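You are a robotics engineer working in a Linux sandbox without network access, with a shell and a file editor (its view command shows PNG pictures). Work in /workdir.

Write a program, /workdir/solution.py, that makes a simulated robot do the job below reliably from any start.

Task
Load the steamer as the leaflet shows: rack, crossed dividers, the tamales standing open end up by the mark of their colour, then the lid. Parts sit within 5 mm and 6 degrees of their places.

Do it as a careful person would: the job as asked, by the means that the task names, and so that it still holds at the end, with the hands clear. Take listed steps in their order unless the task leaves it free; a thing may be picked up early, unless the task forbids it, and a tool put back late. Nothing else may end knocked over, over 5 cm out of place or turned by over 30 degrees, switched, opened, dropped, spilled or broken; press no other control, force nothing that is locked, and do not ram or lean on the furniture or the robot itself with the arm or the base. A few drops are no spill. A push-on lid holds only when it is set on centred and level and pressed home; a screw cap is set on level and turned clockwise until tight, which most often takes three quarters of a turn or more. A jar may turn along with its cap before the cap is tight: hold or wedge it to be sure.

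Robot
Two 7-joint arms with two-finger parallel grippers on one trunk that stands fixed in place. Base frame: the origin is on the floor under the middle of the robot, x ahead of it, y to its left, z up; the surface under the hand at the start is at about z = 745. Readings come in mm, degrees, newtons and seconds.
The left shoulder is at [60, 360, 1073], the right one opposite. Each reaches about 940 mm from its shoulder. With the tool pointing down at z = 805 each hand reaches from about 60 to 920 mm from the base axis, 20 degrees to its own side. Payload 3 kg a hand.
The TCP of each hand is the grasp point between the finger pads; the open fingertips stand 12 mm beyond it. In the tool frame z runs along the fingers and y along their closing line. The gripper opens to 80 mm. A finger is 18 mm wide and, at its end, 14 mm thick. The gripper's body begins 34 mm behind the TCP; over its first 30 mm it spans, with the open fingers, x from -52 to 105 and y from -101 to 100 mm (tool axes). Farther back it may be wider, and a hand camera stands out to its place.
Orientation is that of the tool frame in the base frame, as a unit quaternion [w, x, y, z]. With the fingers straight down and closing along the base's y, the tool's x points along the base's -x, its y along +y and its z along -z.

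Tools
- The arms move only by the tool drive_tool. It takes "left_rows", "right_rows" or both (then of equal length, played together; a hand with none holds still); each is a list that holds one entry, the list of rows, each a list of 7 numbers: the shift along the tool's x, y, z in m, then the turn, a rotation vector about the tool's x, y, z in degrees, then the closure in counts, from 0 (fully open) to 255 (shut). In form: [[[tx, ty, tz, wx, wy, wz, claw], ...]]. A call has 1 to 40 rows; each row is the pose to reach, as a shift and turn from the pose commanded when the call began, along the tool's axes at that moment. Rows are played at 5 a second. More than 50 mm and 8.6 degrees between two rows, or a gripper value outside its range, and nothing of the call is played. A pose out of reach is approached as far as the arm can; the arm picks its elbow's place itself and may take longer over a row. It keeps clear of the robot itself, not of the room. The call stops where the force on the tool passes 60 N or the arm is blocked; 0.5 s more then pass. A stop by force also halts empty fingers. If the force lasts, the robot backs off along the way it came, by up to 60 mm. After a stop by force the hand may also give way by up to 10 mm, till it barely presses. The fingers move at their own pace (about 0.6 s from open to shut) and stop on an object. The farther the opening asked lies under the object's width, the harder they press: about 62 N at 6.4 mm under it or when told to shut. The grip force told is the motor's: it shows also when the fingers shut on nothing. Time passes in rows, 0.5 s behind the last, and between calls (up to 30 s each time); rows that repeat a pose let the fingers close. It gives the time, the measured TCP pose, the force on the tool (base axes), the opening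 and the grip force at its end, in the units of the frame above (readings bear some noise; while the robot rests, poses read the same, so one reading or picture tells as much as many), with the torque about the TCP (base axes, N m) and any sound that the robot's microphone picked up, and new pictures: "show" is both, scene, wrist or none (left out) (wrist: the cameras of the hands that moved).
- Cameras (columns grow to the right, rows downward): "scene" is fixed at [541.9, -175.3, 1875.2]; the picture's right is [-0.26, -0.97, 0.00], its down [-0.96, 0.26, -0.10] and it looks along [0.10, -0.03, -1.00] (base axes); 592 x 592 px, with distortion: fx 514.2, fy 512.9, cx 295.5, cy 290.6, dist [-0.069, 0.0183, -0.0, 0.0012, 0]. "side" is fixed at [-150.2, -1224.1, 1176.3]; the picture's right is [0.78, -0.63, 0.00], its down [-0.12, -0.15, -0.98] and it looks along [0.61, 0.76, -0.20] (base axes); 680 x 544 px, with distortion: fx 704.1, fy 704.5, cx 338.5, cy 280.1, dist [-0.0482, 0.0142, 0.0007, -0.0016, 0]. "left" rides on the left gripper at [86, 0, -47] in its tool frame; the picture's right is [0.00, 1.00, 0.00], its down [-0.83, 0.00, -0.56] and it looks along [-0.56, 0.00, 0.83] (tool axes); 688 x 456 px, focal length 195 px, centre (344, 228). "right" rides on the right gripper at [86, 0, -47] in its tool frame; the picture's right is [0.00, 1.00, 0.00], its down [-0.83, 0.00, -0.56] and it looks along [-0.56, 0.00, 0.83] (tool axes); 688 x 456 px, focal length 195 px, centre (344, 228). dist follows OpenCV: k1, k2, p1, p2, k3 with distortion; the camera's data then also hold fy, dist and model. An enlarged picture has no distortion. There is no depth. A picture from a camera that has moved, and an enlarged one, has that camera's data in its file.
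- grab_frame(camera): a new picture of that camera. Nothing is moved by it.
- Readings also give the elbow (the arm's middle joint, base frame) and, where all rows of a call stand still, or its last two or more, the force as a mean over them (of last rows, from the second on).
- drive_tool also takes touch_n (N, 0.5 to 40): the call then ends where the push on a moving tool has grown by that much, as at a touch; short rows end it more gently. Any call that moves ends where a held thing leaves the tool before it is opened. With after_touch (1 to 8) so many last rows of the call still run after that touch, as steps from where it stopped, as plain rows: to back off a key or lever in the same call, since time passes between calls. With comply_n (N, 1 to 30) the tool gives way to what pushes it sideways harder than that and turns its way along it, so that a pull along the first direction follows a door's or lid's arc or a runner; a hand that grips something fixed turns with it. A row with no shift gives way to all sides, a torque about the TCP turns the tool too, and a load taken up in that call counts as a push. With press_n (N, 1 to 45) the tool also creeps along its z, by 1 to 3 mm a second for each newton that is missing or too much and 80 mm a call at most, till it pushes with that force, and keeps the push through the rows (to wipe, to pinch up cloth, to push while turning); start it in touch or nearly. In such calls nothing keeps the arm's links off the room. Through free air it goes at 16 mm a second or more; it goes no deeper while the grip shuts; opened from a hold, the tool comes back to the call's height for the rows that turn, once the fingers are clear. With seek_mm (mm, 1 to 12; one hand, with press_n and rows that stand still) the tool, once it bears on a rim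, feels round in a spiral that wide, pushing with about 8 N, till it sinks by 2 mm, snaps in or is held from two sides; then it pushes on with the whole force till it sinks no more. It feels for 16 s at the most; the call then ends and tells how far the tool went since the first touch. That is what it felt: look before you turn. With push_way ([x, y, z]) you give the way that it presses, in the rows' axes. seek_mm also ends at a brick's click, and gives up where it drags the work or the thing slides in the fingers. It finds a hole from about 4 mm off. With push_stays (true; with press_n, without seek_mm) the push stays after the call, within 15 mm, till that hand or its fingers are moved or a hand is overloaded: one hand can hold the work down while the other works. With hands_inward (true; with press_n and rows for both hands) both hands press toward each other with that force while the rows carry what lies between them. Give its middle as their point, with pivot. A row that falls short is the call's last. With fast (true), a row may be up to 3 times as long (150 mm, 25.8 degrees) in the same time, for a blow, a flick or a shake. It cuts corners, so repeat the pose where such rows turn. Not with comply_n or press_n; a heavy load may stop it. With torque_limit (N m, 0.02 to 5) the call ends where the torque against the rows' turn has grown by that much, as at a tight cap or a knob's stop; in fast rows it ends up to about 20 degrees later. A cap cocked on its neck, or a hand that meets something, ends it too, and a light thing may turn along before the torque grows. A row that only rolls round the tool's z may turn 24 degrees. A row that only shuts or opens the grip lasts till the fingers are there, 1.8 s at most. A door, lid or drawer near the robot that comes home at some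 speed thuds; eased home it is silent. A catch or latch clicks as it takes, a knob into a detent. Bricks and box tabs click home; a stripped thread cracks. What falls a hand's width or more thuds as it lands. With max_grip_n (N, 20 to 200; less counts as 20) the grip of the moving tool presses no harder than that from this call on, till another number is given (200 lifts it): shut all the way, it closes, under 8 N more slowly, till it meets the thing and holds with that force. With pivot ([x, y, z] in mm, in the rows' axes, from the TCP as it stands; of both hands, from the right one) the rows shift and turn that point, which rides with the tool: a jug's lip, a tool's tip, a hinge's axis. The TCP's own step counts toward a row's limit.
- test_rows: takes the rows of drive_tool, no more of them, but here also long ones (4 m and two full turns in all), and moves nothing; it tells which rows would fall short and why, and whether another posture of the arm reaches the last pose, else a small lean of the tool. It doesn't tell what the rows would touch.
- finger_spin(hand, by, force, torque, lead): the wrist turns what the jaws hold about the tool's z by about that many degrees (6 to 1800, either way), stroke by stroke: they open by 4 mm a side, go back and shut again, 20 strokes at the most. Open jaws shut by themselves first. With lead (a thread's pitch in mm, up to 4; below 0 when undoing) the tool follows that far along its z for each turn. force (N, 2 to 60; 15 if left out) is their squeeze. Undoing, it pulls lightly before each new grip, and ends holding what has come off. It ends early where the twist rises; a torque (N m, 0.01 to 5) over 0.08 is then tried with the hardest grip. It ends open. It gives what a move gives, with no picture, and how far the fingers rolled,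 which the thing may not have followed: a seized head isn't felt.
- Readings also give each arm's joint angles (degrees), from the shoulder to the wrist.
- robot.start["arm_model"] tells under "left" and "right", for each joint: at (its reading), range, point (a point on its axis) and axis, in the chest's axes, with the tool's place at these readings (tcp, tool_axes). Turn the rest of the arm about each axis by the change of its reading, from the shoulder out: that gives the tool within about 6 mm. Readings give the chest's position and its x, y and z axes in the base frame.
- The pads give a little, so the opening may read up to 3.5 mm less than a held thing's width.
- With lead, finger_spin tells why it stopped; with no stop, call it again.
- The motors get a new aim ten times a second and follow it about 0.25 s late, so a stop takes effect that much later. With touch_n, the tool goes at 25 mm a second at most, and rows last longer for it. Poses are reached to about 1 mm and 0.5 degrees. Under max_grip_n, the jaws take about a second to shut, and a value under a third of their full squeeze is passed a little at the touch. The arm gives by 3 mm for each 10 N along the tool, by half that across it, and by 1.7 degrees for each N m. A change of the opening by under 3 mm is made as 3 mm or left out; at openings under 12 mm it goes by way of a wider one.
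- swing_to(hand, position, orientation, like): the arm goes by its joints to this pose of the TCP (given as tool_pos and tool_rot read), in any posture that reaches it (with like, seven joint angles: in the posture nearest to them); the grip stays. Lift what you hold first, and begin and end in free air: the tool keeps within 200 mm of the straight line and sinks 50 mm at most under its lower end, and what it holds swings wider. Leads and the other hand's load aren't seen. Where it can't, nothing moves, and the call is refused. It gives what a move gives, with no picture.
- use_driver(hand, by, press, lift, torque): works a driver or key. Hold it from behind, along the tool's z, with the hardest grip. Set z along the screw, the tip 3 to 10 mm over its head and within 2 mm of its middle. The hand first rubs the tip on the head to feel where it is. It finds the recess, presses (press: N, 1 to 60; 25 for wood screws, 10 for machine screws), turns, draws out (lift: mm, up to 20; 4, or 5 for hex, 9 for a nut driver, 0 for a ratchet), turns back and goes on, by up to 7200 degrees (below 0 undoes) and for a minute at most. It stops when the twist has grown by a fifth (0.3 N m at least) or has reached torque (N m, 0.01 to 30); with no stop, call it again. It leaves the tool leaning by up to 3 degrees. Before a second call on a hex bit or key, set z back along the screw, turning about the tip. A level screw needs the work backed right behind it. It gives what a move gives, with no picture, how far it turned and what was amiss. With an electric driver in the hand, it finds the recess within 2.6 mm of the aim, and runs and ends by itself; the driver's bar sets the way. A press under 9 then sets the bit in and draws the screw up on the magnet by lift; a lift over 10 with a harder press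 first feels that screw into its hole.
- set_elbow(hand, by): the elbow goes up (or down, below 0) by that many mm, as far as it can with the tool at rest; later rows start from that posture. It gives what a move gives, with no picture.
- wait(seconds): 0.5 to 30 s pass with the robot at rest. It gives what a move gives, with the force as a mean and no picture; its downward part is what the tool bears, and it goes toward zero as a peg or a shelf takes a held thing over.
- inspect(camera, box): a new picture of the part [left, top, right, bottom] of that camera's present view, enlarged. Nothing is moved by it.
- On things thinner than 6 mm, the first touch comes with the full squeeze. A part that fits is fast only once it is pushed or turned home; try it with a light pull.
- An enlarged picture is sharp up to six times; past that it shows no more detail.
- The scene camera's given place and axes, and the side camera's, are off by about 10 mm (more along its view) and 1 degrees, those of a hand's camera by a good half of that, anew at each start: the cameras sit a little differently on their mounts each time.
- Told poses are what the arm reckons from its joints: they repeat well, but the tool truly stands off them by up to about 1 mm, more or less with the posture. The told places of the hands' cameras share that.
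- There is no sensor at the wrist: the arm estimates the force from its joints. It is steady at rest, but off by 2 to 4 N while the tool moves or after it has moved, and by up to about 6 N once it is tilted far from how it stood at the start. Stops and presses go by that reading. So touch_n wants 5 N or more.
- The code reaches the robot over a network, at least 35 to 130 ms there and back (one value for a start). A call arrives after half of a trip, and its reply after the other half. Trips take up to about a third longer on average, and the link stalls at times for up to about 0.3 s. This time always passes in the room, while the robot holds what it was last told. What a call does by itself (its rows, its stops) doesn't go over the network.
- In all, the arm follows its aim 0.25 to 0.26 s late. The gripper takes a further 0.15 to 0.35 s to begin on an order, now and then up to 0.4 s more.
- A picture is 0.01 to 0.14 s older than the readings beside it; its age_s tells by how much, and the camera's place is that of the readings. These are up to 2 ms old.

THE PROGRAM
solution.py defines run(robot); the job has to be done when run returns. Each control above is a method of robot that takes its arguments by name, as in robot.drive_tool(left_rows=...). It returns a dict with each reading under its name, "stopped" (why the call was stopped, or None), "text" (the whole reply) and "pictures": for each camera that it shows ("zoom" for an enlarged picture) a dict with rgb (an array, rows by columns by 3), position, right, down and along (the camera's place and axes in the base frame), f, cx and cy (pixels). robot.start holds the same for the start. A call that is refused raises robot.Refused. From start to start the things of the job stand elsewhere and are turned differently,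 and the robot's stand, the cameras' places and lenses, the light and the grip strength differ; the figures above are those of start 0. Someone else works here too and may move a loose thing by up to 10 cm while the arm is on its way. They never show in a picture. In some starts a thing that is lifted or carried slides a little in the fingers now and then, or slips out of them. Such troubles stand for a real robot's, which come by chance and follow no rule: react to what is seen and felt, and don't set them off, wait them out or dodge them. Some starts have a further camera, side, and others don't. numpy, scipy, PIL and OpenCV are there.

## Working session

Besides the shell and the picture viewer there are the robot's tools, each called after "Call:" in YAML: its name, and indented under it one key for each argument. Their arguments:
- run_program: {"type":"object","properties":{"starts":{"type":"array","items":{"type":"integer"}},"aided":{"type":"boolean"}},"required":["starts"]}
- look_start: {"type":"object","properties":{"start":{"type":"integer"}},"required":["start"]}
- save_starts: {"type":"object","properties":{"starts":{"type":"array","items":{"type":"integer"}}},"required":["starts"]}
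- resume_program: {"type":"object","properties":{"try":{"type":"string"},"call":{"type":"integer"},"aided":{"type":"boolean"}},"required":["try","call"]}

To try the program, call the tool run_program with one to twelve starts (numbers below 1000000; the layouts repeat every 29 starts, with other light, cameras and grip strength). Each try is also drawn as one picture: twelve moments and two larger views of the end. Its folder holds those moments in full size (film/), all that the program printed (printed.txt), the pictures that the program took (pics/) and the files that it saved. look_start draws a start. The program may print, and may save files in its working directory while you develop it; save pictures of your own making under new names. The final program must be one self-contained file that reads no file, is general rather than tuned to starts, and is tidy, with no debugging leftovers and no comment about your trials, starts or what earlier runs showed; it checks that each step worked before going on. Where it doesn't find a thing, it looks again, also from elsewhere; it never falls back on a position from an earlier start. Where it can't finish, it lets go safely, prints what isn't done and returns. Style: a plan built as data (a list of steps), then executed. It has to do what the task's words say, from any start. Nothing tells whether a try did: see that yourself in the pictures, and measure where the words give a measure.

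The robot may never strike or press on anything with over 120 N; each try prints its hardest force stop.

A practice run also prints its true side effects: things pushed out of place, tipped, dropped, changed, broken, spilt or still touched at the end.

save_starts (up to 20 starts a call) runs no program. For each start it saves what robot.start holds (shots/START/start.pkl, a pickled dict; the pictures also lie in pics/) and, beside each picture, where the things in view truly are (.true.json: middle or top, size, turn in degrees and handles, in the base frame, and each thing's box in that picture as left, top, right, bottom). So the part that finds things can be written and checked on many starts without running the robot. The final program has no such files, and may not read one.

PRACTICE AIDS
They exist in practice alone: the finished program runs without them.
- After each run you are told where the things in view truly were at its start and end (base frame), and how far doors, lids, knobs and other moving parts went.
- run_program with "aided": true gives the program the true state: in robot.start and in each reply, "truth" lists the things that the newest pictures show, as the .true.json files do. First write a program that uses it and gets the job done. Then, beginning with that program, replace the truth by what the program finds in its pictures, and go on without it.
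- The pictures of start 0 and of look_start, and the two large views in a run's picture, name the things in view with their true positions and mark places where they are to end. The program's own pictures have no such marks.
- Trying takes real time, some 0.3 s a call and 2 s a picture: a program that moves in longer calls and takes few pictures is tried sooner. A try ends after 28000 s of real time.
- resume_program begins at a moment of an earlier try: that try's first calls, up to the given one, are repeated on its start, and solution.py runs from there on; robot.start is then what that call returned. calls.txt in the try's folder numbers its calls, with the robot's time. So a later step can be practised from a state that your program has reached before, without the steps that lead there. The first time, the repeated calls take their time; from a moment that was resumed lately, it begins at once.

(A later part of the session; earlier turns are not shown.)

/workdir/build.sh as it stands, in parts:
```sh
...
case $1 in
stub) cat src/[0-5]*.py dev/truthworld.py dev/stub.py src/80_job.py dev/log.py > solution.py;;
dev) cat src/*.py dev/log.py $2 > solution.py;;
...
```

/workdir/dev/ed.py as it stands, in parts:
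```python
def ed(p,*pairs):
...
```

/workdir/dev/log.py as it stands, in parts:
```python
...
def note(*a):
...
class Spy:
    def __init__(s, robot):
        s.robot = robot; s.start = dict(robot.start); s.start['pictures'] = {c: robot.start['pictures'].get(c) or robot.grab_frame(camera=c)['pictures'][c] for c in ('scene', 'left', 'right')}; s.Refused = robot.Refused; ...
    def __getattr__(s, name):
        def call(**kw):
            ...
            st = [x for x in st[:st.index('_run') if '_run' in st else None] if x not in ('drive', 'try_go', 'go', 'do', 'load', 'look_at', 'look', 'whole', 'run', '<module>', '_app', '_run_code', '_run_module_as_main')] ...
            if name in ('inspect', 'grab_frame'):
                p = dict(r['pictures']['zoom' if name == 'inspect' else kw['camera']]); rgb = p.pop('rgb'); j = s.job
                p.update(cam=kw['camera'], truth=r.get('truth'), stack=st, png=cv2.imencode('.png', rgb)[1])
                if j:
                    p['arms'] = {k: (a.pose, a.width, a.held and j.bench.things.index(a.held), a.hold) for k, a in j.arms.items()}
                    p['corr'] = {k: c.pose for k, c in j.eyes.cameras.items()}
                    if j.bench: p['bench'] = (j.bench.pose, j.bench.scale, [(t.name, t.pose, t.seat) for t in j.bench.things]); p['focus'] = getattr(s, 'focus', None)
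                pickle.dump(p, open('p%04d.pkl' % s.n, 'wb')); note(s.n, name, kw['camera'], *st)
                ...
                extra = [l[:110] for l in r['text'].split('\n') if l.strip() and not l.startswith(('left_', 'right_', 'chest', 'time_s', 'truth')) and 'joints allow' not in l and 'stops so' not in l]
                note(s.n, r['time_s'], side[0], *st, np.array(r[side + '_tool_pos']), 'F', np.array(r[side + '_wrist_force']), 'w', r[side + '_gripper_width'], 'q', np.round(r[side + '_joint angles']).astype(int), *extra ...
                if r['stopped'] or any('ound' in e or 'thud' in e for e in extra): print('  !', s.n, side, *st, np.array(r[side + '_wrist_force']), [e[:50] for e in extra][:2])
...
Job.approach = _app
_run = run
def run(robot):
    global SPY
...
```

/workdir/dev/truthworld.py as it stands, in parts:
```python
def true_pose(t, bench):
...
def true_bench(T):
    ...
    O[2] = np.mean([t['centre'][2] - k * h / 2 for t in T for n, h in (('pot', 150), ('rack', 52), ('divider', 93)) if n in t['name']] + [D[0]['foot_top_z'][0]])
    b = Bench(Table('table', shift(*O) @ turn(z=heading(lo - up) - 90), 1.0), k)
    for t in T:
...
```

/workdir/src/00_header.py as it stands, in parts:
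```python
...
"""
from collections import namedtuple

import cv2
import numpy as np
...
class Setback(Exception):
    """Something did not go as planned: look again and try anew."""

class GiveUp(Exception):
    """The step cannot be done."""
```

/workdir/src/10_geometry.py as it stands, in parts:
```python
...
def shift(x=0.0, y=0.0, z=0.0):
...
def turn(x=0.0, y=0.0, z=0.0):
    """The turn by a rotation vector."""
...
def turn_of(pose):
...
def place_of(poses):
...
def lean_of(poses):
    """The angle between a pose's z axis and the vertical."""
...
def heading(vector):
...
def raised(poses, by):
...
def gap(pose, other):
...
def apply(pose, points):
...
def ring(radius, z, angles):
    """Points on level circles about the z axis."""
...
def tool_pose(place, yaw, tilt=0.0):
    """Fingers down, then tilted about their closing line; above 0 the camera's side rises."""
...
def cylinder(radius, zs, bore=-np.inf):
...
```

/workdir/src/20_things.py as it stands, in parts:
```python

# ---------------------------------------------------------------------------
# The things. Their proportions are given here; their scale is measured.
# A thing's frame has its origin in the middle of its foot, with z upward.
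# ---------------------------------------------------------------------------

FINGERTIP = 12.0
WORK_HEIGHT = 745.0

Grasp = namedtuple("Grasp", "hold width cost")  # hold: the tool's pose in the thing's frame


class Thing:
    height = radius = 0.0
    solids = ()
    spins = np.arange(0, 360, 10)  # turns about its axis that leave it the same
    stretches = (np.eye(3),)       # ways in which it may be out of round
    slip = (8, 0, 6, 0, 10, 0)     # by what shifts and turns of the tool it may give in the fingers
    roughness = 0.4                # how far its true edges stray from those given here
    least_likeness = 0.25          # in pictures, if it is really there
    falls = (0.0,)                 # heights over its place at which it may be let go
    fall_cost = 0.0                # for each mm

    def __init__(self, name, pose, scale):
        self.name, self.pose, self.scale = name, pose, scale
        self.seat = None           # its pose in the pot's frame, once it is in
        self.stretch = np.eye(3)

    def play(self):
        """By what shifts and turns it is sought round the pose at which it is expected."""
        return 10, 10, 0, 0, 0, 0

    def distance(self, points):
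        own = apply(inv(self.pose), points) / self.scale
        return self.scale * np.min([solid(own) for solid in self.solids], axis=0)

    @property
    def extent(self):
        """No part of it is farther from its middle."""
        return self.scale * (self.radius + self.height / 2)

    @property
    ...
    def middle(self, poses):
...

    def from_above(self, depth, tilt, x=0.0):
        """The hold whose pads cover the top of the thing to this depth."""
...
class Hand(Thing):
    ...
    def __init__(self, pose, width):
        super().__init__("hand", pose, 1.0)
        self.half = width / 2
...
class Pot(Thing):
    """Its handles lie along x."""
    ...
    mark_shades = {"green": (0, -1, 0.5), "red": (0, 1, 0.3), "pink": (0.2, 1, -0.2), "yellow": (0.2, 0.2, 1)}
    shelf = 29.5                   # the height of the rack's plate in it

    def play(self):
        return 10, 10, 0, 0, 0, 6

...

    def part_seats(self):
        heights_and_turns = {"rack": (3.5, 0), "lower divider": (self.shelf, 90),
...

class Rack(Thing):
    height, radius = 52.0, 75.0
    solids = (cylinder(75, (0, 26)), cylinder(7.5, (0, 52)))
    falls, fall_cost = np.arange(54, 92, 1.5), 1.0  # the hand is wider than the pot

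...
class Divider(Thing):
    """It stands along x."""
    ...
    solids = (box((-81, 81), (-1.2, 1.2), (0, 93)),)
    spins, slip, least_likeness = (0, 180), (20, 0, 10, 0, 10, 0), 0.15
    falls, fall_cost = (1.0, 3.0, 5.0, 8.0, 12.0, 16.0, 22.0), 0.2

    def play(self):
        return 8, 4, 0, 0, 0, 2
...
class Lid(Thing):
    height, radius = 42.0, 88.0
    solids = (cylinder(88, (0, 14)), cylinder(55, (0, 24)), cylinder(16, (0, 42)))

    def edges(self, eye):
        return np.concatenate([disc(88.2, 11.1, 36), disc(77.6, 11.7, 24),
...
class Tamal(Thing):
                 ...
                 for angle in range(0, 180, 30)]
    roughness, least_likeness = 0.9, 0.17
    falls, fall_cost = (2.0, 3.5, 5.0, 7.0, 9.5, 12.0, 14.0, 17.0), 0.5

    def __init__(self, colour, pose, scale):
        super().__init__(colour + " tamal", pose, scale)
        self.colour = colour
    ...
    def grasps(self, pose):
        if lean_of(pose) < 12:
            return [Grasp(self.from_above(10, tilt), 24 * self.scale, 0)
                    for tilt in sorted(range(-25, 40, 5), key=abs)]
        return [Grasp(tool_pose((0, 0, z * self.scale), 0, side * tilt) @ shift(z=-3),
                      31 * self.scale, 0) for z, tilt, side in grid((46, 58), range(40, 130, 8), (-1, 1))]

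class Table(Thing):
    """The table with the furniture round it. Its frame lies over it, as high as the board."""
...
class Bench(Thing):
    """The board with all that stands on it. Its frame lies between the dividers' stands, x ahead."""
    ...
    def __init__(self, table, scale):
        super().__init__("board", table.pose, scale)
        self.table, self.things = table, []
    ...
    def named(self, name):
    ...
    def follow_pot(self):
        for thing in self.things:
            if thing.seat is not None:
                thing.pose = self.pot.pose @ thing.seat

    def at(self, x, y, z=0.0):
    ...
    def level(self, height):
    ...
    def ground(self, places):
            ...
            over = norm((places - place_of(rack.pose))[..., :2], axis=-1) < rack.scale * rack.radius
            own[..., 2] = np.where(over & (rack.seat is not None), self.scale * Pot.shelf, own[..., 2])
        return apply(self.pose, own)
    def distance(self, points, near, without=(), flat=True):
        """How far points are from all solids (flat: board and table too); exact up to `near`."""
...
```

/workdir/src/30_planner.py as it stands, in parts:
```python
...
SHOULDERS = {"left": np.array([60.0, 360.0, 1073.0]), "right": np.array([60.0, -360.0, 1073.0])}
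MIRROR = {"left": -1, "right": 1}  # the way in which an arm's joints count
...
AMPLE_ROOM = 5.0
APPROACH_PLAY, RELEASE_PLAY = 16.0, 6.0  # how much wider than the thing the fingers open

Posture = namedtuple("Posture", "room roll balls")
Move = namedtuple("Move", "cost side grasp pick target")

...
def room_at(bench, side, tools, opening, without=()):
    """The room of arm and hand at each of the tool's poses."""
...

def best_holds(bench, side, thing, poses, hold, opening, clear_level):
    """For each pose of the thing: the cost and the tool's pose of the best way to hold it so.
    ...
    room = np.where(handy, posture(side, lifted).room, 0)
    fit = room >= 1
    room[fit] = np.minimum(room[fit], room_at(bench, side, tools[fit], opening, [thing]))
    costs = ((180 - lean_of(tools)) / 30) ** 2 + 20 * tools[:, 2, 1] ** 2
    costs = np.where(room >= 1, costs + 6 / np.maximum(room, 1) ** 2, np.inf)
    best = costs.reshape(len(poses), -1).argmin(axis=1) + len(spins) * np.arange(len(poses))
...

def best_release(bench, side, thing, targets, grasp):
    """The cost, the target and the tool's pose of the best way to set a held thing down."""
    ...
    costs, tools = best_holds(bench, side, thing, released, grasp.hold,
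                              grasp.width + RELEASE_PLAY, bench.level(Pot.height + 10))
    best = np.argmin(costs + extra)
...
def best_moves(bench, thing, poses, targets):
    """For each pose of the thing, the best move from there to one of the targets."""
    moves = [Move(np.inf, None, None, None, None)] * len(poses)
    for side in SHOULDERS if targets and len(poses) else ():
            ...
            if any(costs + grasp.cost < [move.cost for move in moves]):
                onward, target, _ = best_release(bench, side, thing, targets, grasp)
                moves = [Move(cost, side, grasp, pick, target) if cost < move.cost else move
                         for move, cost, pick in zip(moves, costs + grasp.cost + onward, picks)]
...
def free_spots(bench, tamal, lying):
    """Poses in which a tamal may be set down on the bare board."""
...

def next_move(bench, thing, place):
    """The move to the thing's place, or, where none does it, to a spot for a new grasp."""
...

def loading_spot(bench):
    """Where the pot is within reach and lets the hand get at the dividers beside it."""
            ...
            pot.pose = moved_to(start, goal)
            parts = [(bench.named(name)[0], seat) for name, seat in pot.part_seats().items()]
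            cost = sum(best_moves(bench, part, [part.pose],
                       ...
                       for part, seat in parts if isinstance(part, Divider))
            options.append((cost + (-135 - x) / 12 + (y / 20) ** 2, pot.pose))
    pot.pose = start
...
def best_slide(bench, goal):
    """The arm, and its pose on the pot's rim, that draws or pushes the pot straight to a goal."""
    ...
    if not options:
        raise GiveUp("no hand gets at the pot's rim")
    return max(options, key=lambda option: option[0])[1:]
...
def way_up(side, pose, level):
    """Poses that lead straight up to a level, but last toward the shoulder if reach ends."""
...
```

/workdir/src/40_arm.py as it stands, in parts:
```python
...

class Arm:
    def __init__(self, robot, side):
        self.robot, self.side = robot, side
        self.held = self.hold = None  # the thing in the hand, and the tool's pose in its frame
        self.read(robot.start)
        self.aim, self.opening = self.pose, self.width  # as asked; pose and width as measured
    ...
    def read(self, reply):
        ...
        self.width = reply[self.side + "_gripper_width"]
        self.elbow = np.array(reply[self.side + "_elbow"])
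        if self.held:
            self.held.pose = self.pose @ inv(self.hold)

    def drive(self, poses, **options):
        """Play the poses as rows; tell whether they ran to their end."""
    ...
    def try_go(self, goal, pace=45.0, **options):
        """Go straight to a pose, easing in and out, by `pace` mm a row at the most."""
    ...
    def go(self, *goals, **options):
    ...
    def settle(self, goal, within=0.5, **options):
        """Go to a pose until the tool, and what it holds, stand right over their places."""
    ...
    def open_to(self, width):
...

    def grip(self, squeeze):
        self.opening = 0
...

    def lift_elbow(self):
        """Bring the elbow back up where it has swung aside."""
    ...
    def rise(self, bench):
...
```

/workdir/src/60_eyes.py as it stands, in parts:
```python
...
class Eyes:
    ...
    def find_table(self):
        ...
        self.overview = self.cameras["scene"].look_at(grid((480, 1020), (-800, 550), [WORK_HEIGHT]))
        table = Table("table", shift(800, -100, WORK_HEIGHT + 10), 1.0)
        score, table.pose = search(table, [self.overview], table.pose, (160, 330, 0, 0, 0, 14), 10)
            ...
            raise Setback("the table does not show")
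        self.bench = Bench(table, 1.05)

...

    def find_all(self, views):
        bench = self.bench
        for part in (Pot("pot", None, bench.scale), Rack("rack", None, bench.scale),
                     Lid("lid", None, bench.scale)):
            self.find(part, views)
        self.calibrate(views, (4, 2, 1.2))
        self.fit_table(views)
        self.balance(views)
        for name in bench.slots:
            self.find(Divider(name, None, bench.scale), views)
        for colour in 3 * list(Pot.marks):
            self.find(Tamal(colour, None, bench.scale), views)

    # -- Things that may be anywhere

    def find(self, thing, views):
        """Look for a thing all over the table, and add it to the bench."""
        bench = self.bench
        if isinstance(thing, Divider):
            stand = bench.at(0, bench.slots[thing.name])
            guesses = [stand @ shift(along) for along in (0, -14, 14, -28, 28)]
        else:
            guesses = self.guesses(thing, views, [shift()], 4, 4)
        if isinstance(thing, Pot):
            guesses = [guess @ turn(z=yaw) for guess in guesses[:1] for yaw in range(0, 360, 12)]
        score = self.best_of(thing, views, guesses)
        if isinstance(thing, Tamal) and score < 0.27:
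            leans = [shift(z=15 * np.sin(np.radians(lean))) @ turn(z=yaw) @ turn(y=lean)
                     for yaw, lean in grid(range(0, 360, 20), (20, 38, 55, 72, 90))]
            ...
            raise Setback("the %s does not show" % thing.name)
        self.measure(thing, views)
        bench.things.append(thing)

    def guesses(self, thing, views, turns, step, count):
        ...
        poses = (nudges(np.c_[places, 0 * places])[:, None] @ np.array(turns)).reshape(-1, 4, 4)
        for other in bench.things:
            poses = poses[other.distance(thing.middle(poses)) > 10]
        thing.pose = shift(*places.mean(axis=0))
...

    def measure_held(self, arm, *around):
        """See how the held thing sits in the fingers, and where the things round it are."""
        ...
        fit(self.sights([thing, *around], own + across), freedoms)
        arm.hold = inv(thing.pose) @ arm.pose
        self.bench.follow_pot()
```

```bash
cd /workdir/dev; python3 - <<'E'
from ed import ed
ed('src/20_things.py',
'''        self.seat = None           # its pose in the pot's frame, once it is in
''','''        self.in_pot = None         # its pose in the pot's frame, once it sits there
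''',
('    def part_seats(self):','\n\nclass Rack'),'''    def place(self, seat):
        x, y, z, yaw = seat
        return self.pose @ turn(z=yaw) @ shift(*self.scale * np.array([x, y, z]))
''',
'''    shelf = 29.5                   # the height of the rack's plate in it
''','''    shelf = 29.5                   # the height of the rack's plate in it
    seats = {"rack": Seat(0, 0, 3.5, 0), "lower divider": Seat(0, 0, shelf, 90),
             "upper divider": Seat(0, 0, shelf, 0), "lid": Seat(0, 0, 143, 0)}
''',
'''in the thing's frame


class Thing''','''in the thing's frame
Seat = namedtuple("Seat", "x y z yaw")          # a place in the pot, turned about its axis


class Thing''',
'''            if thing.seat is not None:
                thing.pose = self.pot.pose @ thing.seat''','''            if thing.in_pot is not None:
                thing.pose = self.pot.pose @ thing.in_pot''','rack.seat is','rack.in_pot is',
'''        if lean_of(pose) < 12:
            return [Grasp(self.from_above(10, tilt), 24 *''','''        if lean_of(pose) < 12:
            return [Grasp(self.from_above(10, tilt), 26 *''','31 * self.scale, 0) for','32 * self.scale, 0) for',
'''    fall_cost = 0.0                # for each mm
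''','''    fall_cost = 0.0                # for each mm
    pace = 7                       # mm a row at which it is lowered
    feelers = ((0, 0, 0),)         # shifts and turns with which it is tried, where it sticks
    tolerance = (5, 6)             # how far off its place it may sit, and by what angle
''',
'''12.0, 16.0, 22.0), 0.2
''','''12.0, 16.0, 22.0), 0.2
    pace, feelers = 3, ((0, 0, 0), (0, 1, 0), (0, -1, 0), (0, 0, 0.8), (0, 0, -0.8), (1.2, 0, 0), (-1.2, 0, 0))
''')
ed('src/30_planner.py','16.0, 6.0 ','14.0, 4.0 ',
'''def best_holds(bench, side, thing, poses, hold, opening, clear_level):''','''def best_holds(bench, side, thing, poses, hold, opening, clear_level, least_room=1.0):''',
'fit = room >= 1','fit = room >= least_room','np.where(room >= 1, costs + 6 / np.maximum(room, 1) ** 2','np.where(room >= least_room, costs + 6 / np.maximum(room, least_room) ** 2',
'def best_release(bench, side, thing, targets, grasp):','def best_release(bench, side, thing, targets, grasp, least_room=1.0):',
'bench.level(Pot.height + 10))','bench.level(Pot.height + 10), least_room)',
'Move = namedtuple("Move", "cost side grasp pick target")','Move = namedtuple("Move", "cost side grasp pick")',
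'Move(np.inf, None, None, None, None)','Move(np.inf, None, None, None)','onward, target, _ = best_release(bench, side, thing, targets, grasp)','onward = best_release(bench, side, thing, targets, grasp)[0]',
'Move(cost, side, grasp, pick, target)','Move(cost, side, grasp, pick)',
('def next_move','def loading_spot'),'''def stages(bench, thing, place):
    """Lists of targets: the thing's place, then spots from which a new grasp reaches the list before."""
    targets = [(place, 0.0, thing.falls)]
    yield targets
    for lying in (False, True) if isinstance(thing, Tamal) else ():
        spots = free_spots(bench, thing, lying)
        onward = best_moves(bench, thing, spots, targets)
        targets = [(spot, then.cost, (1.0, 2.5)) for spot, then in zip(spots, onward) if then.cost < np.inf]
        yield targets


def next_move(bench, things, place):
    """Which of the things gets to the place with the fewest grasps, and by what first move."""
    for lists in zip(*(stages(bench, thing, place) for thing in things)):
        moves = [best_moves(bench, thing, [thing.pose], targets)[0] for thing, targets in zip(things, lists)]
        best = np.argmin([move.cost for move in moves])
        if moves[best].cost < np.inf:
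            return things[best], moves[best]
    raise Setback("no grasp brings the %s to its place" % things[0].name)


def next_release(bench, arm, place):
    """The target for a held thing, and its pose when it is let go; at worst it goes back."""
    for targets in chain(stages(bench, arm.held, place), [[(arm.origin, 0.0, (1.0,))]]):
        if targets:
            cost, target, tool = best_release(bench, arm.side, arm.held, targets, arm.grasp, 0.55)
            if cost < np.inf:
                return target, tool @ inv(arm.grasp.hold)
    raise Setback("the %s cannot be set down" % arm.held.name)


''',
('            parts = [(bench.named(name)[0], seat)','            options.append((cost + (-135'),'''            cost = sum(best_moves(bench, part, [part.pose], [(pot.place(pot.seats[name]), 0.0, part.falls)])[0].cost
                       for name in bench.slots for part in bench.named(name) if part.in_pot is None)
''','raise GiveUp("no hand','raise Setback("no hand')
ed('src/00_header.py','from collections import namedtuple\n','from collections import namedtuple\nfrom itertools import chain\n',('\n\nclass GiveUp',None),'')
ed('src/40_arm.py',
'''        self.held = self.hold = None  # the thing in the hand, and the tool's pose in its frame
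''','''        self.held = self.grasp = self.origin = None  # the thing in the hand, how, and where it was
''',
'''        self.elbow = np.array''','''        self.squeeze = reply[self.side + "_finger_force"]
        self.elbow = np.array''','inv(self.hold)','inv(self.grasp.hold)',
('    def grip(self, squeeze):','    def lift_elbow'),'''    def grip(self, width):
        """Shut on a rigid thing; tell whether it is there."""
        self.opening = 0
        self.drive([self.aim] * 2, max_grip_n=200)
        return abs(self.width - width) < min(4, 0.6 * width)

    def pinch(self, width):
        """Close on a soft thing just enough to lift it; tell whether it is there."""
        self.opening = width - PINCH
        self.drive([self.aim] * 2, max_grip_n=20)
        return self.holds()

    def holds(self):
        return self.width > 0.8 and self.squeeze > 0.8

    def release(self):
        width = max(self.width, self.grasp.width if self.held else 0)
        self.held = None
        self.open_to(min(width + RELEASE_PLAY, 80))

''','class Arm:','PINCH = 3.0\n\n\nclass Arm:')
ed('src/60_eyes.py','arm.hold = inv(thing.pose) @ arm.pose','arm.grasp = arm.grasp._replace(hold=inv(thing.pose) @ arm.pose)',
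'''            guesses = [guess @ turn(z=yaw) for guess in guesses[:1] for yaw in range(0, 360, 12)]
''','''            guesses = [guess @ turn(z=yaw) for guess in guesses[:1] for yaw in range(0, 360, 12)]
        if thing.name in Pot.seats:
            guesses.append(bench.pot.place(Pot.seats[thing.name]))
''',
'''        self.measure(thing, views)
        bench.things.append(thing)
''','''        self.measure(thing, views)
''',
('    def find_all','    # -- Things that may'),'''    def find_all(self, views):
        bench = self.bench
        self.add([Pot("pot", bench.scale), Rack("rack", bench.scale), Lid("lid", bench.scale)], views)
        self.calibrate(views, (4, 2, 1.2))
        self.fit_table(views)
        self.balance(views)
        self.add([Divider(name, bench.scale) for name in bench.slots], views)
        self.add([Tamal(colour, bench.scale) for colour in 3 * list(Pot.marks)], views)

    def add(self, things, views):
        for thing in things:
            self.find(thing, views)
            self.bench.things.append(thing)

    def find_again(self, views):
        """Bring the poses of all loose things up to date."""
        held = [arm.held for arm in self.arms.values()]
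        for thing in self.bench.things:
            if thing.in_pot is None and thing not in held:
                if self.match(thing, views, thing.play()) < thing.sure_likeness:
                    self.find(thing, views)
                else:
                    self.measure(thing, views)

''','"""Look for a thing all over the table, and add it to the bench."""','"""Look for a thing all over the table."""','score < 0.27','score < thing.sure_likeness',
'''        for other in bench.things:
            poses = poses[other.distance(thing.middle(poses)) > 10]''','''        for other in bench.things:
            poses = poses[(other.distance(thing.middle(poses)) > 10) | (other is thing) | (not isinstance(thing, Tamal))]''',
'Table("table", shift(800, -100, WORK_HEIGHT + 10), 1.0)','Table("table", 1.0, shift(800, -100, WORK_HEIGHT + 10))')
ed('src/20_things.py','def __init__(self, name, pose, scale):','def __init__(self, name, scale, pose=None):','super().__init__("hand", pose, 1.0)','super().__init__("hand", 1.0, pose)',
'def __init__(self, colour, pose, scale):','def __init__(self, colour, scale):','colour + " tamal", pose, scale)','colour + " tamal", scale)','super().__init__("board", table.pose, scale)','super().__init__("board", scale, table.pose)',
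'''    least_likeness = 0.25          # in pictures, if it is really there
''','''    least_likeness = 0.25          # in pictures: below this it is not there,
    sure_likeness = 0.35           # above this it is
''','''    spins, slip, least_likeness = (0, 180), (20, 0, 10, 0, 10, 0), 0.15
''','''    spins, slip = (0, 180), (20, 0, 16, 0, 10, 0)
    least_likeness, sure_likeness = 0.15, 0.27
''','roughness, least_likeness = 0.9, 0.17','roughness, least_likeness, sure_likeness = 0.9, 0.17, 0.27')
ed('dev/truthworld.py',("    b = Bench(Table(",None),'''    b = Bench(Table('table', 1.0, shift(*O) @ turn(z=heading(lo - up) - 90)), k)
    for t in T:
        n = t['name'].replace('steamer ', '')
        b.things.append(Tamal(n.split()[0], k) if 'tamal' in n else {'pot': Pot, 'rack': Rack}.get(n, Divider)(n, k)); b.things[-1].pose = true_pose(t, b)
    b.things.append(Lid('lid', k, b.at(-4, -262)))
    return b
''')
open('/workdir/src/80_job.py','w').write('''

# ---------------------------------------------------------------------------
# The job
# ---------------------------------------------------------------------------

ATTEMPTS = 4  # at each step
LOOKOUTS = np.array([(-210, -90, 260), (-100, -235, 250), (-270, -270, 250)])  # over the bench, right hand


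class Job:
    def __init__(self, robot):
        self.robot = robot
        self.arms = {side: Arm(robot, side) for side in ("right", "left")}
        self.eyes = Eyes(robot, self.arms)
        self.bench = self.spot = None  # spot: the pot's pose for loading
        self.attempt = 0

    # -- Getting out of the way, and looking round

    def park(self, arm):
        """Hold the hand in front of its shoulder, its camera facing the middle of the bench."""
        if not arm.parked:
            place = SHOULDERS[arm.side] * [1, 1.05, 1] + [290, 0, 15]
            yaw = heading(place_of(self.bench.at(-135, 0)) - place)
            arm.travel(self.bench, tool_pose(place, 0.8 * yaw, -25))
            if not arm.held:
                arm.open_to(80)
            arm.parked = True

    def park_all(self, but=None):
        for arm in self.arms.values():
            if arm is not but:
                self.park(arm)

    def tour(self, arm):
        """Pictures of the bench from this arm's side, taken from other places at each attempt."""
        bench, views = self.bench, []
        self.park_all(but=arm)
        for x, y, z in LOOKOUTS + ring(30 * min(self.attempt, 1), 0, 110 * self.attempt):
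            poses = np.array([tool_pose(place_of(bench.at(x - back, MIRROR[arm.side] * y, z)), 0)
                              for back in range(0, 200, 15)])
            arm.travel(bench, poses[np.argmax(np.minimum(room_at(bench, arm.side, poses, 80), 2))])
            views += self.eyes.look(arm, bench, margin=150)
        return views

    def survey(self):
        eyes, views = self.eyes, []
        for arm in self.arms.values():
            back = max(arm.aim[0, 3] - 330, 0)
            arm.go(shift(-back, 0.12 * back * MIRROR[arm.side], max(1080 - arm.aim[2, 3], 0)) @ arm.aim)
        eyes.find_table()
        self.bench = eyes.bench
        for arm in self.arms.values():
            arm.open_to(80)
            views += self.tour(arm)
            eyes.find_pads(arm)
            if len(views) == len(LOOKOUTS):
                eyes.find_board(views)
            eyes.calibrate([*views, eyes.overview], (8, 5, 3))
        self.park_all()
        eyes.find_all(views + eyes.look_down())

    def withdraw(self):
        """Park the hands, letting go of all but a thing that is still carried."""
        for arm in self.arms.values():
            if not arm.parked and not (arm.held and arm.holds()):
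                arm.release()
        self.park_all()

    def look_again(self):
        self.withdraw()
        views = [view for arm in self.arms.values() if not arm.held for view in self.tour(arm)]
        self.park_all()
        self.eyes.find_again(views + self.eyes.look_down())

    # -- Handling one thing

    def approach(self, arm, thing, pick, width):
        """Bring the open fingers round a thing, by what the hand's camera shows of it."""
        hold, views = inv(thing.pose) @ pick, []
        self.park_all(but=arm)
        arm.rise(self.bench)
        arm.open_to(width + APPROACH_PLAY)
        arm.travel(self.bench, raised(pick, 60))
        for height in (22, 0):
            views += self.eyes.look(arm, thing)
            self.eyes.confirm(thing, views)
            arm.go(raised(thing.pose @ hold, height), pace=12, touch_n=8)
        self.eyes.confirm(thing, views + self.eyes.look(arm, thing))
        arm.settle(thing.pose @ hold, touch_n=8)

    def slide_pot(self):
        """Draw the pot by its rim to where both hands reach into it."""
        bench, pot = self.bench, self.bench.pot
        self.spot = loading_spot(bench)
        if gap(pot.pose, self.spot) < 6:
            return
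        side, pick = best_slide(bench, self.spot)
        arm = self.arms[side]
        self.approach(arm, pot, pick, 6)
        if not arm.grip(4):
            raise Setback("the fingers missed the pot's rim")
        way = shift(*(place_of(self.spot) - place_of(pot.pose))[:2])
        arm.go(way @ arm.aim, pace=8, touch_n=28)
        pot.pose = way @ pot.pose
        arm.release()
        self.look_in(arm, pot)
        if gap(pot.pose, self.spot) > 10:
            raise Setback("the pot did not follow")

    def look_in(self, arm, thing):
        """Rise from a thing that has been let go, and see where it has come to rest."""
        views = []
        for _ in range(2):
            arm.go(*way_up(arm.side, arm.aim, arm.aim[2, 3] + 35), pace=15)
            views += self.eyes.look(arm, thing)
        self.eyes.measure(thing, views + self.eyes.look_across(thing), thing.sway)

    def take(self, thing, move):
        arm = self.arms[move.side]
        self.approach(arm, thing, move.pick, move.grasp.width)
        close = arm.pinch if isinstance(thing, Tamal) else arm.grip
        if not close(move.grasp.width):
            raise Setback("the fingers missed the %s" % thing.name)
        arm.held, arm.origin, thing.in_pot = thing, thing.pose, None
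        arm.grasp = move.grasp._replace(hold=inv(thing.pose) @ arm.pose)
        arm.go(raised(arm.aim, 35), pace=10)
        self.eyes.measure_held(arm)
        return arm

    def set_down(self, arm, place):
        """Bring a held thing to its place, or else to a spot on the way there."""
        bench, thing = self.bench, arm.held
        target, release = next_release(bench, arm, place)
        around = [bench.pot] if bench.pot.is_under(target) else []
        base = (around or [bench])[0]
        depth = max(bench.level(Pot.height + 8 if around else 40) - release[2, 3], 12)
        target, release = inv(base.pose) @ (target, release)
        arm.travel(bench, raised(base.pose @ release @ arm.grasp.hold, depth + 14))
        for _ in range(2):
            self.eyes.measure_held(arm, *around)
            arm.settle(raised(base.pose @ release @ arm.grasp.hold, depth))
        self.lower(arm, base.pose @ release)
        arm.release()
        thing.pose = raised(thing.pose, (base.pose @ target)[2, 3] - thing.pose[2, 3])
        self.look_in(arm, thing)

    def lower(self, arm, pose):
        """Lower a held thing straight to a pose, feeling for the way in where it sticks."""
        thing = arm.held
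        tools = np.array([pose @ shift(x, y) @ turn(z=yaw) @ arm.grasp.hold for x, y, yaw in thing.feelers])
        if room_at(self.bench, arm.side, tools, arm.grasp.width + RELEASE_PLAY, [thing])[0] < 0.25:
            raise Setback("the %s has shifted in the fingers" % thing.name)
        for index, tool in enumerate(tools):
            if index:
                arm.settle(raised(tool, arm.aim[2, 3] - tool[2, 3]), within=0.3)
            arm.try_go(tool, thing.pace, touch_n=6)
            if arm.pose[2, 3] < tool[2, 3] + 3:
                return
            arm.go(raised(arm.aim, 8))
        raise Setback("the %s does not go down" % thing.name)

    def carrier(self):
        return next((arm for arm in self.arms.values() if arm.held), None)

    def sits(self, name, seat):
        """Whether a thing of that name was last seen in that seat."""
        pot = self.bench.pot
        for thing in self.bench.named(name):
            if not self.carrier() and thing.is_at(pot.place(seat)):
                thing.in_pot = inv(pot.pose) @ thing.pose
                return True
        return False

    def load(self, name, seat):
        """Bring a thing of that name to its seat in the pot, taking it anew where needed."""
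        bench, pot = self.bench, self.bench.pot
        for _ in range(5):
            if self.sits(name, seat):
                return
            arm = self.carrier()
            if not arm:
                if gap(pot.pose, self.spot) > 15:
                    self.slide_pot()
                loose = [thing for thing in bench.named(name) if thing.in_pot is None]
                askew = [thing for thing in loose if pot.is_under(thing.pose)]
                arm = self.take(*next_move(bench, askew or loose, pot.place(seat)))
            self.set_down(arm, pot.place(seat))
        raise Setback("the %s does not stay in its place" % name)

    # -- Working through the plan

    def do(self, step):
        """Try a step a few times, looking anew in between; tell whether it worked."""
        for self.attempt in range(ATTEMPTS):
            try:
                if self.attempt and step.action is not Job.survey:
                    self.look_again()
                step.action(self, *step.details)
                return True
            except (Setback, self.robot.Refused) as setback:
                print("%s: %s" % (step.words, setback))
        return False

    def leave_off(self):
        """Put a carried thing back where it was, and clear the hands."""
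        self.withdraw()
        arm = self.carrier()
        if arm:
            arm.travel(self.bench, raised(arm.origin @ arm.grasp.hold, 45))
            arm.try_go(arm.origin @ arm.grasp.hold, pace=3, touch_n=6)
            arm.release()
            self.park(arm)


Step = namedtuple("Step", "words action details", defaults=[()])

PLAN = [
    Step("find the things", Job.survey),
    Step("slide the pot within reach", Job.slide_pot),
    *(Step("put in the " + name, Job.load, (name, Pot.seats[name]))
      for name in ("rack", "lower divider", "upper divider")),
    *(Step("stand %s tamal %d" % (colour, number), Job.load, (colour + " tamal", Seat(x, y, Pot.shelf, mark - 45)))
      for colour, mark in Pot.marks.items()
      for number, x, y in ((1, 20.5, 60.5), (2, 60.5, 20.5), (3, 25.8, 25.8))),
    Step("put on the lid", Job.load, ("lid", Pot.seats["lid"])),
    Step("clear the hands", Job.withdraw),
]


def run(robot):
    job = Job(robot)
    for index, step in enumerate(PLAN):
        if not job.do(step):
            print("Not done: " + "; ".join(rest.words for rest in PLAN[index:]))
            if job.bench:
                with suppress(Setback, robot.Refused):
                    job.leave_off()
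            return
    print("The steamer is loaded.")
''')
ed('src/00_header.py','from itertools','from contextlib import suppress\nfrom itertools')
ed('src/20_things.py','''    def from_above(self''','''    def is_at(self, place):
        off = inv(place) @ self.pose
        angle = lean_of(off) if len(self.spins) > 2 else min(norm(turn_of(off @ turn(z=by))) for by in self.spins)
        return norm(self.middle(self.pose) - self.middle(place)) < self.tolerance[0] and angle < self.tolerance[1]

    def is_under(self, pose):
        return norm((place_of(pose) - place_of(self.pose))[:2]) < self.scale * self.radius

    def from_above(self''',
'''    roughness = 0.4 ''','''    sway = (8, 8, 4, 3, 3, 3)      # and by what it may come to rest off the place where it is let go
    roughness = 0.4 ''',
'''    roughness, least_likeness, sure''','''    sway = (12, 12, 0, 14, 14, 0)
    roughness, least_likeness, sure''',
'''    shelf = 29.5 ''','''    sway = (10, 10, 0, 0, 0, 6)
    shelf = 29.5 ''',
'''    falls, fall_cost = np.arange(54''','''    sway = (8, 8, 4, 3, 3, 0)
    falls, fall_cost = np.arange(54''',
'''cylinder(16, (0, 42)))
''','''cylinder(16, (0, 42)))
    sway, falls = (8, 8, 4, 3, 3, 0), (-1.0,)
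''')
ed('src/60_eyes.py','''    def measure_held(''','''    def confirm(self, thing, views):
        """Measure a thing in a series of pictures, making sure that the last still shows it."""
        self.measure(thing, views)
        if likeness(thing, self.sights([thing], views[-1:]), thing.pose[None], 0.6)[0] < 0.7 * thing.least_likeness:
            raise Setback("the %s has moved" % thing.name)

    def measure_held(''',
'''        self.bench = Bench(table, 1.05)''','''        self.bench, self.pads = Bench(table, 1.05), []''')
ed('dev/log.py',"a.held and j.bench.things.index(a.held), a.hold)","a.held and j.bench.things.index(a.held), a.grasp and a.grasp.hold)","(t.name, t.pose, t.seat)","(t.name, t.pose, t.in_pot, t.stretch)",
"p['corr'] = {k: c.pose for","p['corr'] = {k: (c.pose, c.cast) for","'w', r[side + '_gripper_width'],","'w', r[side + '_gripper_width'], r[side + '_finger_force'],",
"            if name in ('inspect', 'grab_frame'):\n","            if name in ('inspect', 'grab_frame'):\n                s.truth = (r.get('truth') or []) + (s.truth if s.tn == s.n - 1 else []); s.tn = s.n\n","s.focus = None\n","s.focus = None; s.truth = []; s.tn = 0\n",
"_run = run\n",'''def terr(t):
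    b = SPY.job.bench; c = [x for x in SPY.truth if x['name'].endswith(t.name)]
    if not c: return t.name + ' ?'
    m = t.middle(t.pose); x = min(c, key=lambda x: norm(x['centre'] - m)); s = '%s err %s lean %.1f/%d' % (t.name, m - x['centre'], lean_of(t.pose), x['tilt'])
    if isinstance(t, (Pot, Divider)): s += ' yaw %.1f' % ((heading(t.pose[:3, 0]) - x['yaw'] + 45) % 90 - 45)
    if t is not b.pot and b.pot.is_under(t.pose): s += ' inpot %s' % apply(inv(b.pot.pose), m)
    return s
def _wrap(cls, name, after):
    f = getattr(cls, name)
    def _app(*a, **k):
        t0 = time.process_time(); r = f(*a, **k); after(r, time.process_time() - t0, *a); return r
    setattr(cls, name, _app)
_wrap(Eyes, 'match', lambda r, dt, e, t, v, *a: note('   match', t.name, '%.2f' % r, len(v), '%.1fs' % dt))
_wrap(Eyes, 'measure', lambda r, dt, e, t, *a: e.bench.things and note('   measure', terr(t)))
_wrap(Eyes, 'measure_held', lambda r, dt, e, arm, *a: note('   held', apply(inv(arm.pose), arm.held.middle(arm.held.pose)), *[terr(t) for t in (arm.held, *a)]))
_print = print
def print(*a, **k):
    _print(*a, **k)
    if not k: note('##', *a)
_run = run
''')
E
cd ..; ./build.sh dev
```

```text
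1579 solution.py
```

Call:
run_program:
  starts: [3,5,7,32]
  aided: true

```text
start 3: the program crashed; ended at 70 s after 27 calls; force stops 0; side effects: none; picture: runs/029_start3/film.png
truly, at the start (base frame, mm): steamer pot middle [720.0, -81.0, 840.0], turned -94.0 degrees; steamer rack middle [826.0, 174.0, 790.0], turned -91.0 degrees; lower divider middle [819.0, 48.0, 811.0], turned -1.0 degrees; upper divider middle [815.0, -225.0, 811.0], turned -1.0 degrees; green tamal middle [612.0, -408.0, 816.0], turned -91.0 degrees; green tamal middle [614.0, -270.0, 816.0], turned -91.0 degrees; green tamal middle [688.0, 163.0, 816.0], turned -91.0 degrees; red tamal middle [681.0, -340.0, 816.0], turned -91.0 degrees; red tamal middle [687.0, 94.0, 816.0], turned -91.0 degrees; red tamal middle [622.0, 233.0, 816.0], turned -91.0 degrees; pink tamal middle [682.0, -271.0, 816.0], turned -91.0 degrees; pink tamal middle [724.0, 310.0, 806.0], turned 142.0 degrees; pink tamal middle [621.0, 164.0, 816.0], turned -91.0 degrees; yellow tamal middle [706.0, -441.0, 816.0], turned -84.0 degrees; yellow tamal middle [613.0, -339.0, 816.0], turned -91.0 degrees; yellow tamal middle [620.0, 95.0, 816.0], turned -91.0 degrees
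truly, at the end (base frame, mm): steamer pot middle [720.0, -81.0, 840.0], turned -94.0 degrees; steamer rack middle [826.0, 174.0, 790.0], turned -91.0 degrees; lower divider middle [819.0, 48.0, 811.0], turned -1.0 degrees; upper divider middle [815.0, -225.0, 811.0], turned -1.0 degrees; green tamal middle [612.0, -408.0, 816.0], turned -91.0 degrees; green tamal middle [614.0, -270.0, 816.0], turned -91.0 degrees; green tamal middle [688.0, 163.0, 816.0], turned -91.0 degrees; red tamal middle [681.0, -340.0, 816.0], turned -91.0 degrees; red tamal middle [687.0, 94.0, 816.0], turned -91.0 degrees; red tamal middle [622.0, 233.0, 816.0], turned -91.0 degrees; pink tamal middle [682.0, -271.0, 816.0], turned -91.0 degrees; pink tamal middle [724.0, 310.0, 806.0], turned 142.0 degrees; pink tamal middle [621.0, 164.0, 816.0], turned -91.0 degrees; yellow tamal middle [706.0, -441.0, 816.0], turned -84.0 degrees; yellow tamal middle [613.0, -339.0, 816.0], turned -91.0 degrees; yellow tamal middle [620.0, 95.0, 816.0], turned -91.0 degrees
Traceback (most recent call last):
  File "solution.py", line 1579, in run
    _run(SPY)
    ~~~~^^^^^
  File "solution.py", line 1507, in run
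    if not job.do(step):
           ~~~~~~^^^^^^
  File "solution.py", line 1472, in do
    step.action(self, *step.details)
    ~~~~~~~~~~~^^^^^^^^^^^^^^^^^^^^^
  File "solution.py", line 1373, in slide_pot
    self.approach(arm, pot, pick, 6)
    ~~~~~~~~~~~~~^^^^^^^^^^^^^^^^^^^
  File "solution.py", line 1554, in _app
    return _approach(self, arm, thing, *a)
  File "solution.py", line 1360, in approach
    self.eyes.confirm(thing, views)
    ~~~~~~~~~~~~~~~~~^^^^^^^^^^^^^^
  File "solution.py", line 1260, in confirm
    if likeness(thing, self.sights([thing], views[-1:]), thing.pose[None], 0.6)[0] < 0.7 * thing.least_likeness:
       ~~~~~~~~^^^^^^^^^^^^^^^^^^^^^^^^^^^^^^^^^^^^^^^^^^^^^^^^^^^^^^^^^^^^^^^^
  File "solution.py", line 985, in likeness
    for view, edges in sights:
        ^^^^^^^^^^^
ValueError: too many values to unpack (expected 2)

start 5: the program crashed; ended at 72 s after 27 calls; force stops 0; side effects: none; picture: runs/029_start5/film.png
truly, at the start (base frame, mm): steamer pot middle [796.0, -179.0, 837.0], turned -96.0 degrees; steamer rack middle [897.0, 72.0, 788.0], turned -96.0 degrees; lower divider middle [880.0, -51.0, 809.0], turned -6.0 degrees; upper divider middle [853.0, -318.0, 809.0], turned -6.0 degrees; green tamal middle [638.0, -526.0, 814.0], turned -162.0 degrees; green tamal middle [653.0, -346.0, 814.0], turned -96.0 degrees; green tamal middle [761.0, 73.0, 814.0], turned -96.0 degrees; red tamal middle [712.0, -420.0, 814.0], turned -96.0 degrees; red tamal middle [754.0, 5.0, 814.0], turned -96.0 degrees; red tamal middle [702.0, 147.0, 814.0], turned -96.0 degrees; pink tamal middle [719.0, -352.0, 814.0], turned -96.0 degrees; pink tamal middle [829.0, 217.0, 804.0], turned 116.0 degrees; pink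 tamal middle [695.0, 79.0, 814.0], turned -96.0 degrees; yellow tamal middle [706.0, -488.0, 814.0], turned -96.0 degrees; yellow tamal middle [647.0, -414.0, 814.0], turned -96.0 degrees; yellow tamal middle [688.0, 12.0, 814.0], turned -96.0 degrees
truly, at the end (base frame, mm): steamer pot middle [796.0, -179.0, 837.0], turned -96.0 degrees; steamer rack middle [897.0, 72.0, 788.0], turned -96.0 degrees; lower divider middle [880.0, -51.0, 809.0], turned -6.0 degrees; upper divider middle [853.0, -318.0, 809.0], turned -6.0 degrees; green tamal middle [638.0, -526.0, 814.0], turned -162.0 degrees; green tamal middle [653.0, -346.0, 814.0], turned -96.0 degrees; green tamal middle [761.0, 73.0, 814.0], turned -96.0 degrees; red tamal middle [712.0, -420.0, 814.0], turned -96.0 degrees; red tamal middle [754.0, 5.0, 814.0], turned -96.0 degrees; red tamal middle [702.0, 147.0, 814.0], turned -96.0 degrees; pink tamal middle [719.0, -352.0, 814.0], turned -96.0 degrees; pink tamal middle [829.0, 217.0, 804.0], turned 116.0 degrees; pink tamal middle [695.0, 79.0, 814.0], turned -96.0 degrees; yellow tamal middle [706.0, -488.0, 814.0], turned -96.0 degrees; yellow tamal middle [647.0, -414.0, 814.0], turned -96.0 degrees; yellow tamal middle [688.0, 12.0, 814.0], turned -96.0 degrees
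Traceback (most recent call last):
  File "solution.py", line 1579, in run
    _run(SPY)
    ~~~~^^^^^
  File "solution.py", line 1507, in run
    if not job.do(step):
           ~~~~~~^^^^^^
  File "solution.py", line 1472, in do
    step.action(self, *step.details)
    ~~~~~~~~~~~^^^^^^^^^^^^^^^^^^^^^
  File "solution.py", line 1373, in slide_pot
    self.approach(arm, pot, pick, 6)
    ~~~~~~~~~~~~~^^^^^^^^^^^^^^^^^^^
  File "solution.py", line 1554, in _app
    return _approach(self, arm, thing, *a)
  File "solution.py", line 1360, in approach
    self.eyes.confirm(thing, views)
    ~~~~~~~~~~~~~~~~~^^^^^^^^^^^^^^
  File "solution.py", line 1260, in confirm
    if likeness(thing, self.sights([thing], views[-1:]), thing.pose[None], 0.6)[0] < 0.7 * thing.least_likeness:
       ~~~~~~~~^^^^^^^^^^^^^^^^^^^^^^^^^^^^^^^^^^^^^^^^^^^^^^^^^^^^^^^^^^^^^^^^
  File "solution.py", line 985, in likeness
    for view, edges in sights:
        ^^^^^^^^^^^
ValueError: too many values to unpack (expected 2)

start 7: the program crashed; ended at 72 s after 27 calls; force stops 0; side effects: none; picture: runs/029_start7/film.png
truly, at the start (base frame, mm): steamer pot middle [773.0, -39.0, 828.0], turned -90.0 degrees; steamer rack middle [852.0, 235.0, 776.0], turned -90.0 degrees; lower divider middle [847.0, 104.0, 798.0], turned 0.0 degrees; upper divider middle [849.0, -182.0, 798.0], turned 0.0 degrees; green tamal middle [672.0, -401.0, 803.0], turned 136.0 degrees; green tamal middle [642.0, -229.0, 803.0], turned -90.0 degrees; green tamal middle [709.0, 222.0, 803.0], turned -90.0 degrees; red tamal middle [712.0, -301.0, 803.0], turned -90.0 degrees; red tamal middle [710.0, 150.0, 803.0], turned -90.0 degrees; red tamal middle [639.0, 293.0, 803.0], turned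 -90.0 degrees; pink tamal middle [712.0, -229.0, 803.0], turned -90.0 degrees; pink tamal middle [707.0, 334.0, 803.0], turned -178.0 degrees; pink tamal middle [639.0, 221.0, 803.0], turned -90.0 degrees; yellow tamal middle [766.0, -425.0, 803.0], turned -106.0 degrees; yellow tamal middle [642.0, -301.0, 803.0], turned -90.0 degrees; yellow tamal middle [640.0, 150.0, 803.0], turned -90.0 degrees
truly, at the end (base frame, mm): steamer pot middle [773.0, -39.0, 828.0], turned -90.0 degrees; steamer rack middle [852.0, 235.0, 776.0], turned -90.0 degrees; lower divider middle [847.0, 104.0, 798.0], turned 0.0 degrees; upper divider middle [849.0, -182.0, 798.0], turned 0.0 degrees; green tamal middle [672.0, -401.0, 803.0], turned 136.0 degrees; green tamal middle [642.0, -229.0, 803.0], turned -90.0 degrees; green tamal middle [709.0, 222.0, 803.0], turned -90.0 degrees; red tamal middle [712.0, -301.0, 803.0], turned -90.0 degrees; red tamal middle [710.0, 150.0, 803.0], turned -90.0 degrees; red tamal middle [639.0, 293.0, 803.0], turned -90.0 degrees; pink tamal middle [712.0, -229.0, 803.0], turned -90.0 degrees; pink tamal middle [707.0, 334.0, 803.0], turned -178.0 degrees; pink tamal middle [639.0, 221.0, 803.0], turned -90.0 degrees; yellow tamal middle [766.0, -425.0, 803.0], turned -106.0 degrees; yellow tamal middle [642.0, -301.0, 803.0], turned -90.0 degrees; yellow tamal middle [640.0, 150.0, 803.0], turned -90.0 degrees
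Traceback (most recent call last):
  File "solution.py", line 1579, in run
    _run(SPY)
    ~~~~^^^^^
  File "solution.py", line 1507, in run
    if not job.do(step):
           ~~~~~~^^^^^^
  File "solution.py", line 1472, in do
    step.action(self, *step.details)
    ~~~~~~~~~~~^^^^^^^^^^^^^^^^^^^^^
  File "solution.py", line 1373, in slide_pot
    self.approach(arm, pot, pick, 6)
    ~~~~~~~~~~~~~^^^^^^^^^^^^^^^^^^^
  File "solution.py", line 1554, in _app
    return _approach(self, arm, thing, *a)
  File "solution.py", line 1360, in approach
    self.eyes.confirm(thing, views)
    ~~~~~~~~~~~~~~~~~^^^^^^^^^^^^^^
  File "solution.py", line 1260, in confirm
    if likeness(thing, self.sights([thing], views[-1:]), thing.pose[None], 0.6)[0] < 0.7 * thing.least_likeness:
       ~~~~~~~~^^^^^^^^^^^^^^^^^^^^^^^^^^^^^^^^^^^^^^^^^^^^^^^^^^^^^^^^^^^^^^^^
  File "solution.py", line 985, in likeness
    for view, edges in sights:
        ^^^^^^^^^^^
ValueError: too many values to unpack (expected 2)

start 32: the program crashed; ended at 72 s after 27 calls; force stops 0; side effects: none; picture: runs/029_start32/film.png
truly, at the start (base frame, mm): steamer pot middle [720.0, -81.0, 840.0], turned -94.0 degrees; steamer rack middle [826.0, 174.0, 790.0], turned -91.0 degrees; lower divider middle [819.0, 48.0, 811.0], turned -1.0 degrees; upper divider middle [815.0, -225.0, 811.0], turned -1.0 degrees; green tamal middle [612.0, -408.0, 816.0], turned -91.0 degrees; green tamal middle [614.0, -270.0, 816.0], turned -91.0 degrees; green tamal middle [688.0, 163.0, 816.0], turned -91.0 degrees; red tamal middle [681.0, -340.0, 816.0], turned -91.0 degrees; red tamal middle [687.0, 94.0, 816.0], turned -91.0 degrees; red tamal middle [622.0, 233.0, 816.0], turned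 -91.0 degrees; pink tamal middle [682.0, -271.0, 816.0], turned -91.0 degrees; pink tamal middle [724.0, 310.0, 806.0], turned 142.0 degrees; pink tamal middle [621.0, 164.0, 816.0], turned -91.0 degrees; yellow tamal middle [706.0, -441.0, 816.0], turned -84.0 degrees; yellow tamal middle [613.0, -339.0, 816.0], turned -91.0 degrees; yellow tamal middle [620.0, 95.0, 816.0], turned -91.0 degrees
truly, at the end (base frame, mm): steamer pot middle [720.0, -81.0, 840.0], turned -94.0 degrees; steamer rack middle [826.0, 174.0, 790.0], turned -91.0 degrees; lower divider middle [819.0, 48.0, 811.0], turned -1.0 degrees; upper divider middle [815.0, -225.0, 811.0], turned -1.0 degrees; green tamal middle [612.0, -408.0, 816.0], turned -91.0 degrees; green tamal middle [614.0, -270.0, 816.0], turned -91.0 degrees; green tamal middle [688.0, 163.0, 816.0], turned -91.0 degrees; red tamal middle [681.0, -340.0, 816.0], turned -91.0 degrees; red tamal middle [687.0, 94.0, 816.0], turned -91.0 degrees; red tamal middle [622.0, 233.0, 816.0], turned -91.0 degrees; pink tamal middle [682.0, -271.0, 816.0], turned -91.0 degrees; pink tamal middle [724.0, 310.0, 806.0], turned 142.0 degrees; pink tamal middle [621.0, 164.0, 816.0], turned -91.0 degrees; yellow tamal middle [706.0, -441.0, 816.0], turned -84.0 degrees; yellow tamal middle [613.0, -339.0, 816.0], turned -91.0 degrees; yellow tamal middle [620.0, 95.0, 816.0], turned -91.0 degrees
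Traceback (most recent call last):
  File "solution.py", line 1579, in run
    _run(SPY)
    ~~~~^^^^^
  File "solution.py", line 1507, in run
    if not job.do(step):
           ~~~~~~^^^^^^
  File "solution.py", line 1472, in do
    step.action(self, *step.details)
    ~~~~~~~~~~~^^^^^^^^^^^^^^^^^^^^^
  File "solution.py", line 1373, in slide_pot
    self.approach(arm, pot, pick, 6)
    ~~~~~~~~~~~~~^^^^^^^^^^^^^^^^^^^
  File "solution.py", line 1554, in _app
    return _approach(self, arm, thing, *a)
  File "solution.py", line 1360, in approach
    self.eyes.confirm(thing, views)
    ~~~~~~~~~~~~~~~~~^^^^^^^^^^^^^^
  File "solution.py", line 1260, in confirm
    if likeness(thing, self.sights([thing], views[-1:]), thing.pose[None], 0.6)[0] < 0.7 * thing.least_likeness:
       ~~~~~~~~^^^^^^^^^^^^^^^^^^^^^^^^^^^^^^^^^^^^^^^^^^^^^^^^^^^^^^^^^^^^^^^^
  File "solution.py", line 985, in likeness
    for view, edges in sights:
        ^^^^^^^^^^^
ValueError: too many values to unpack (expected 2)
```

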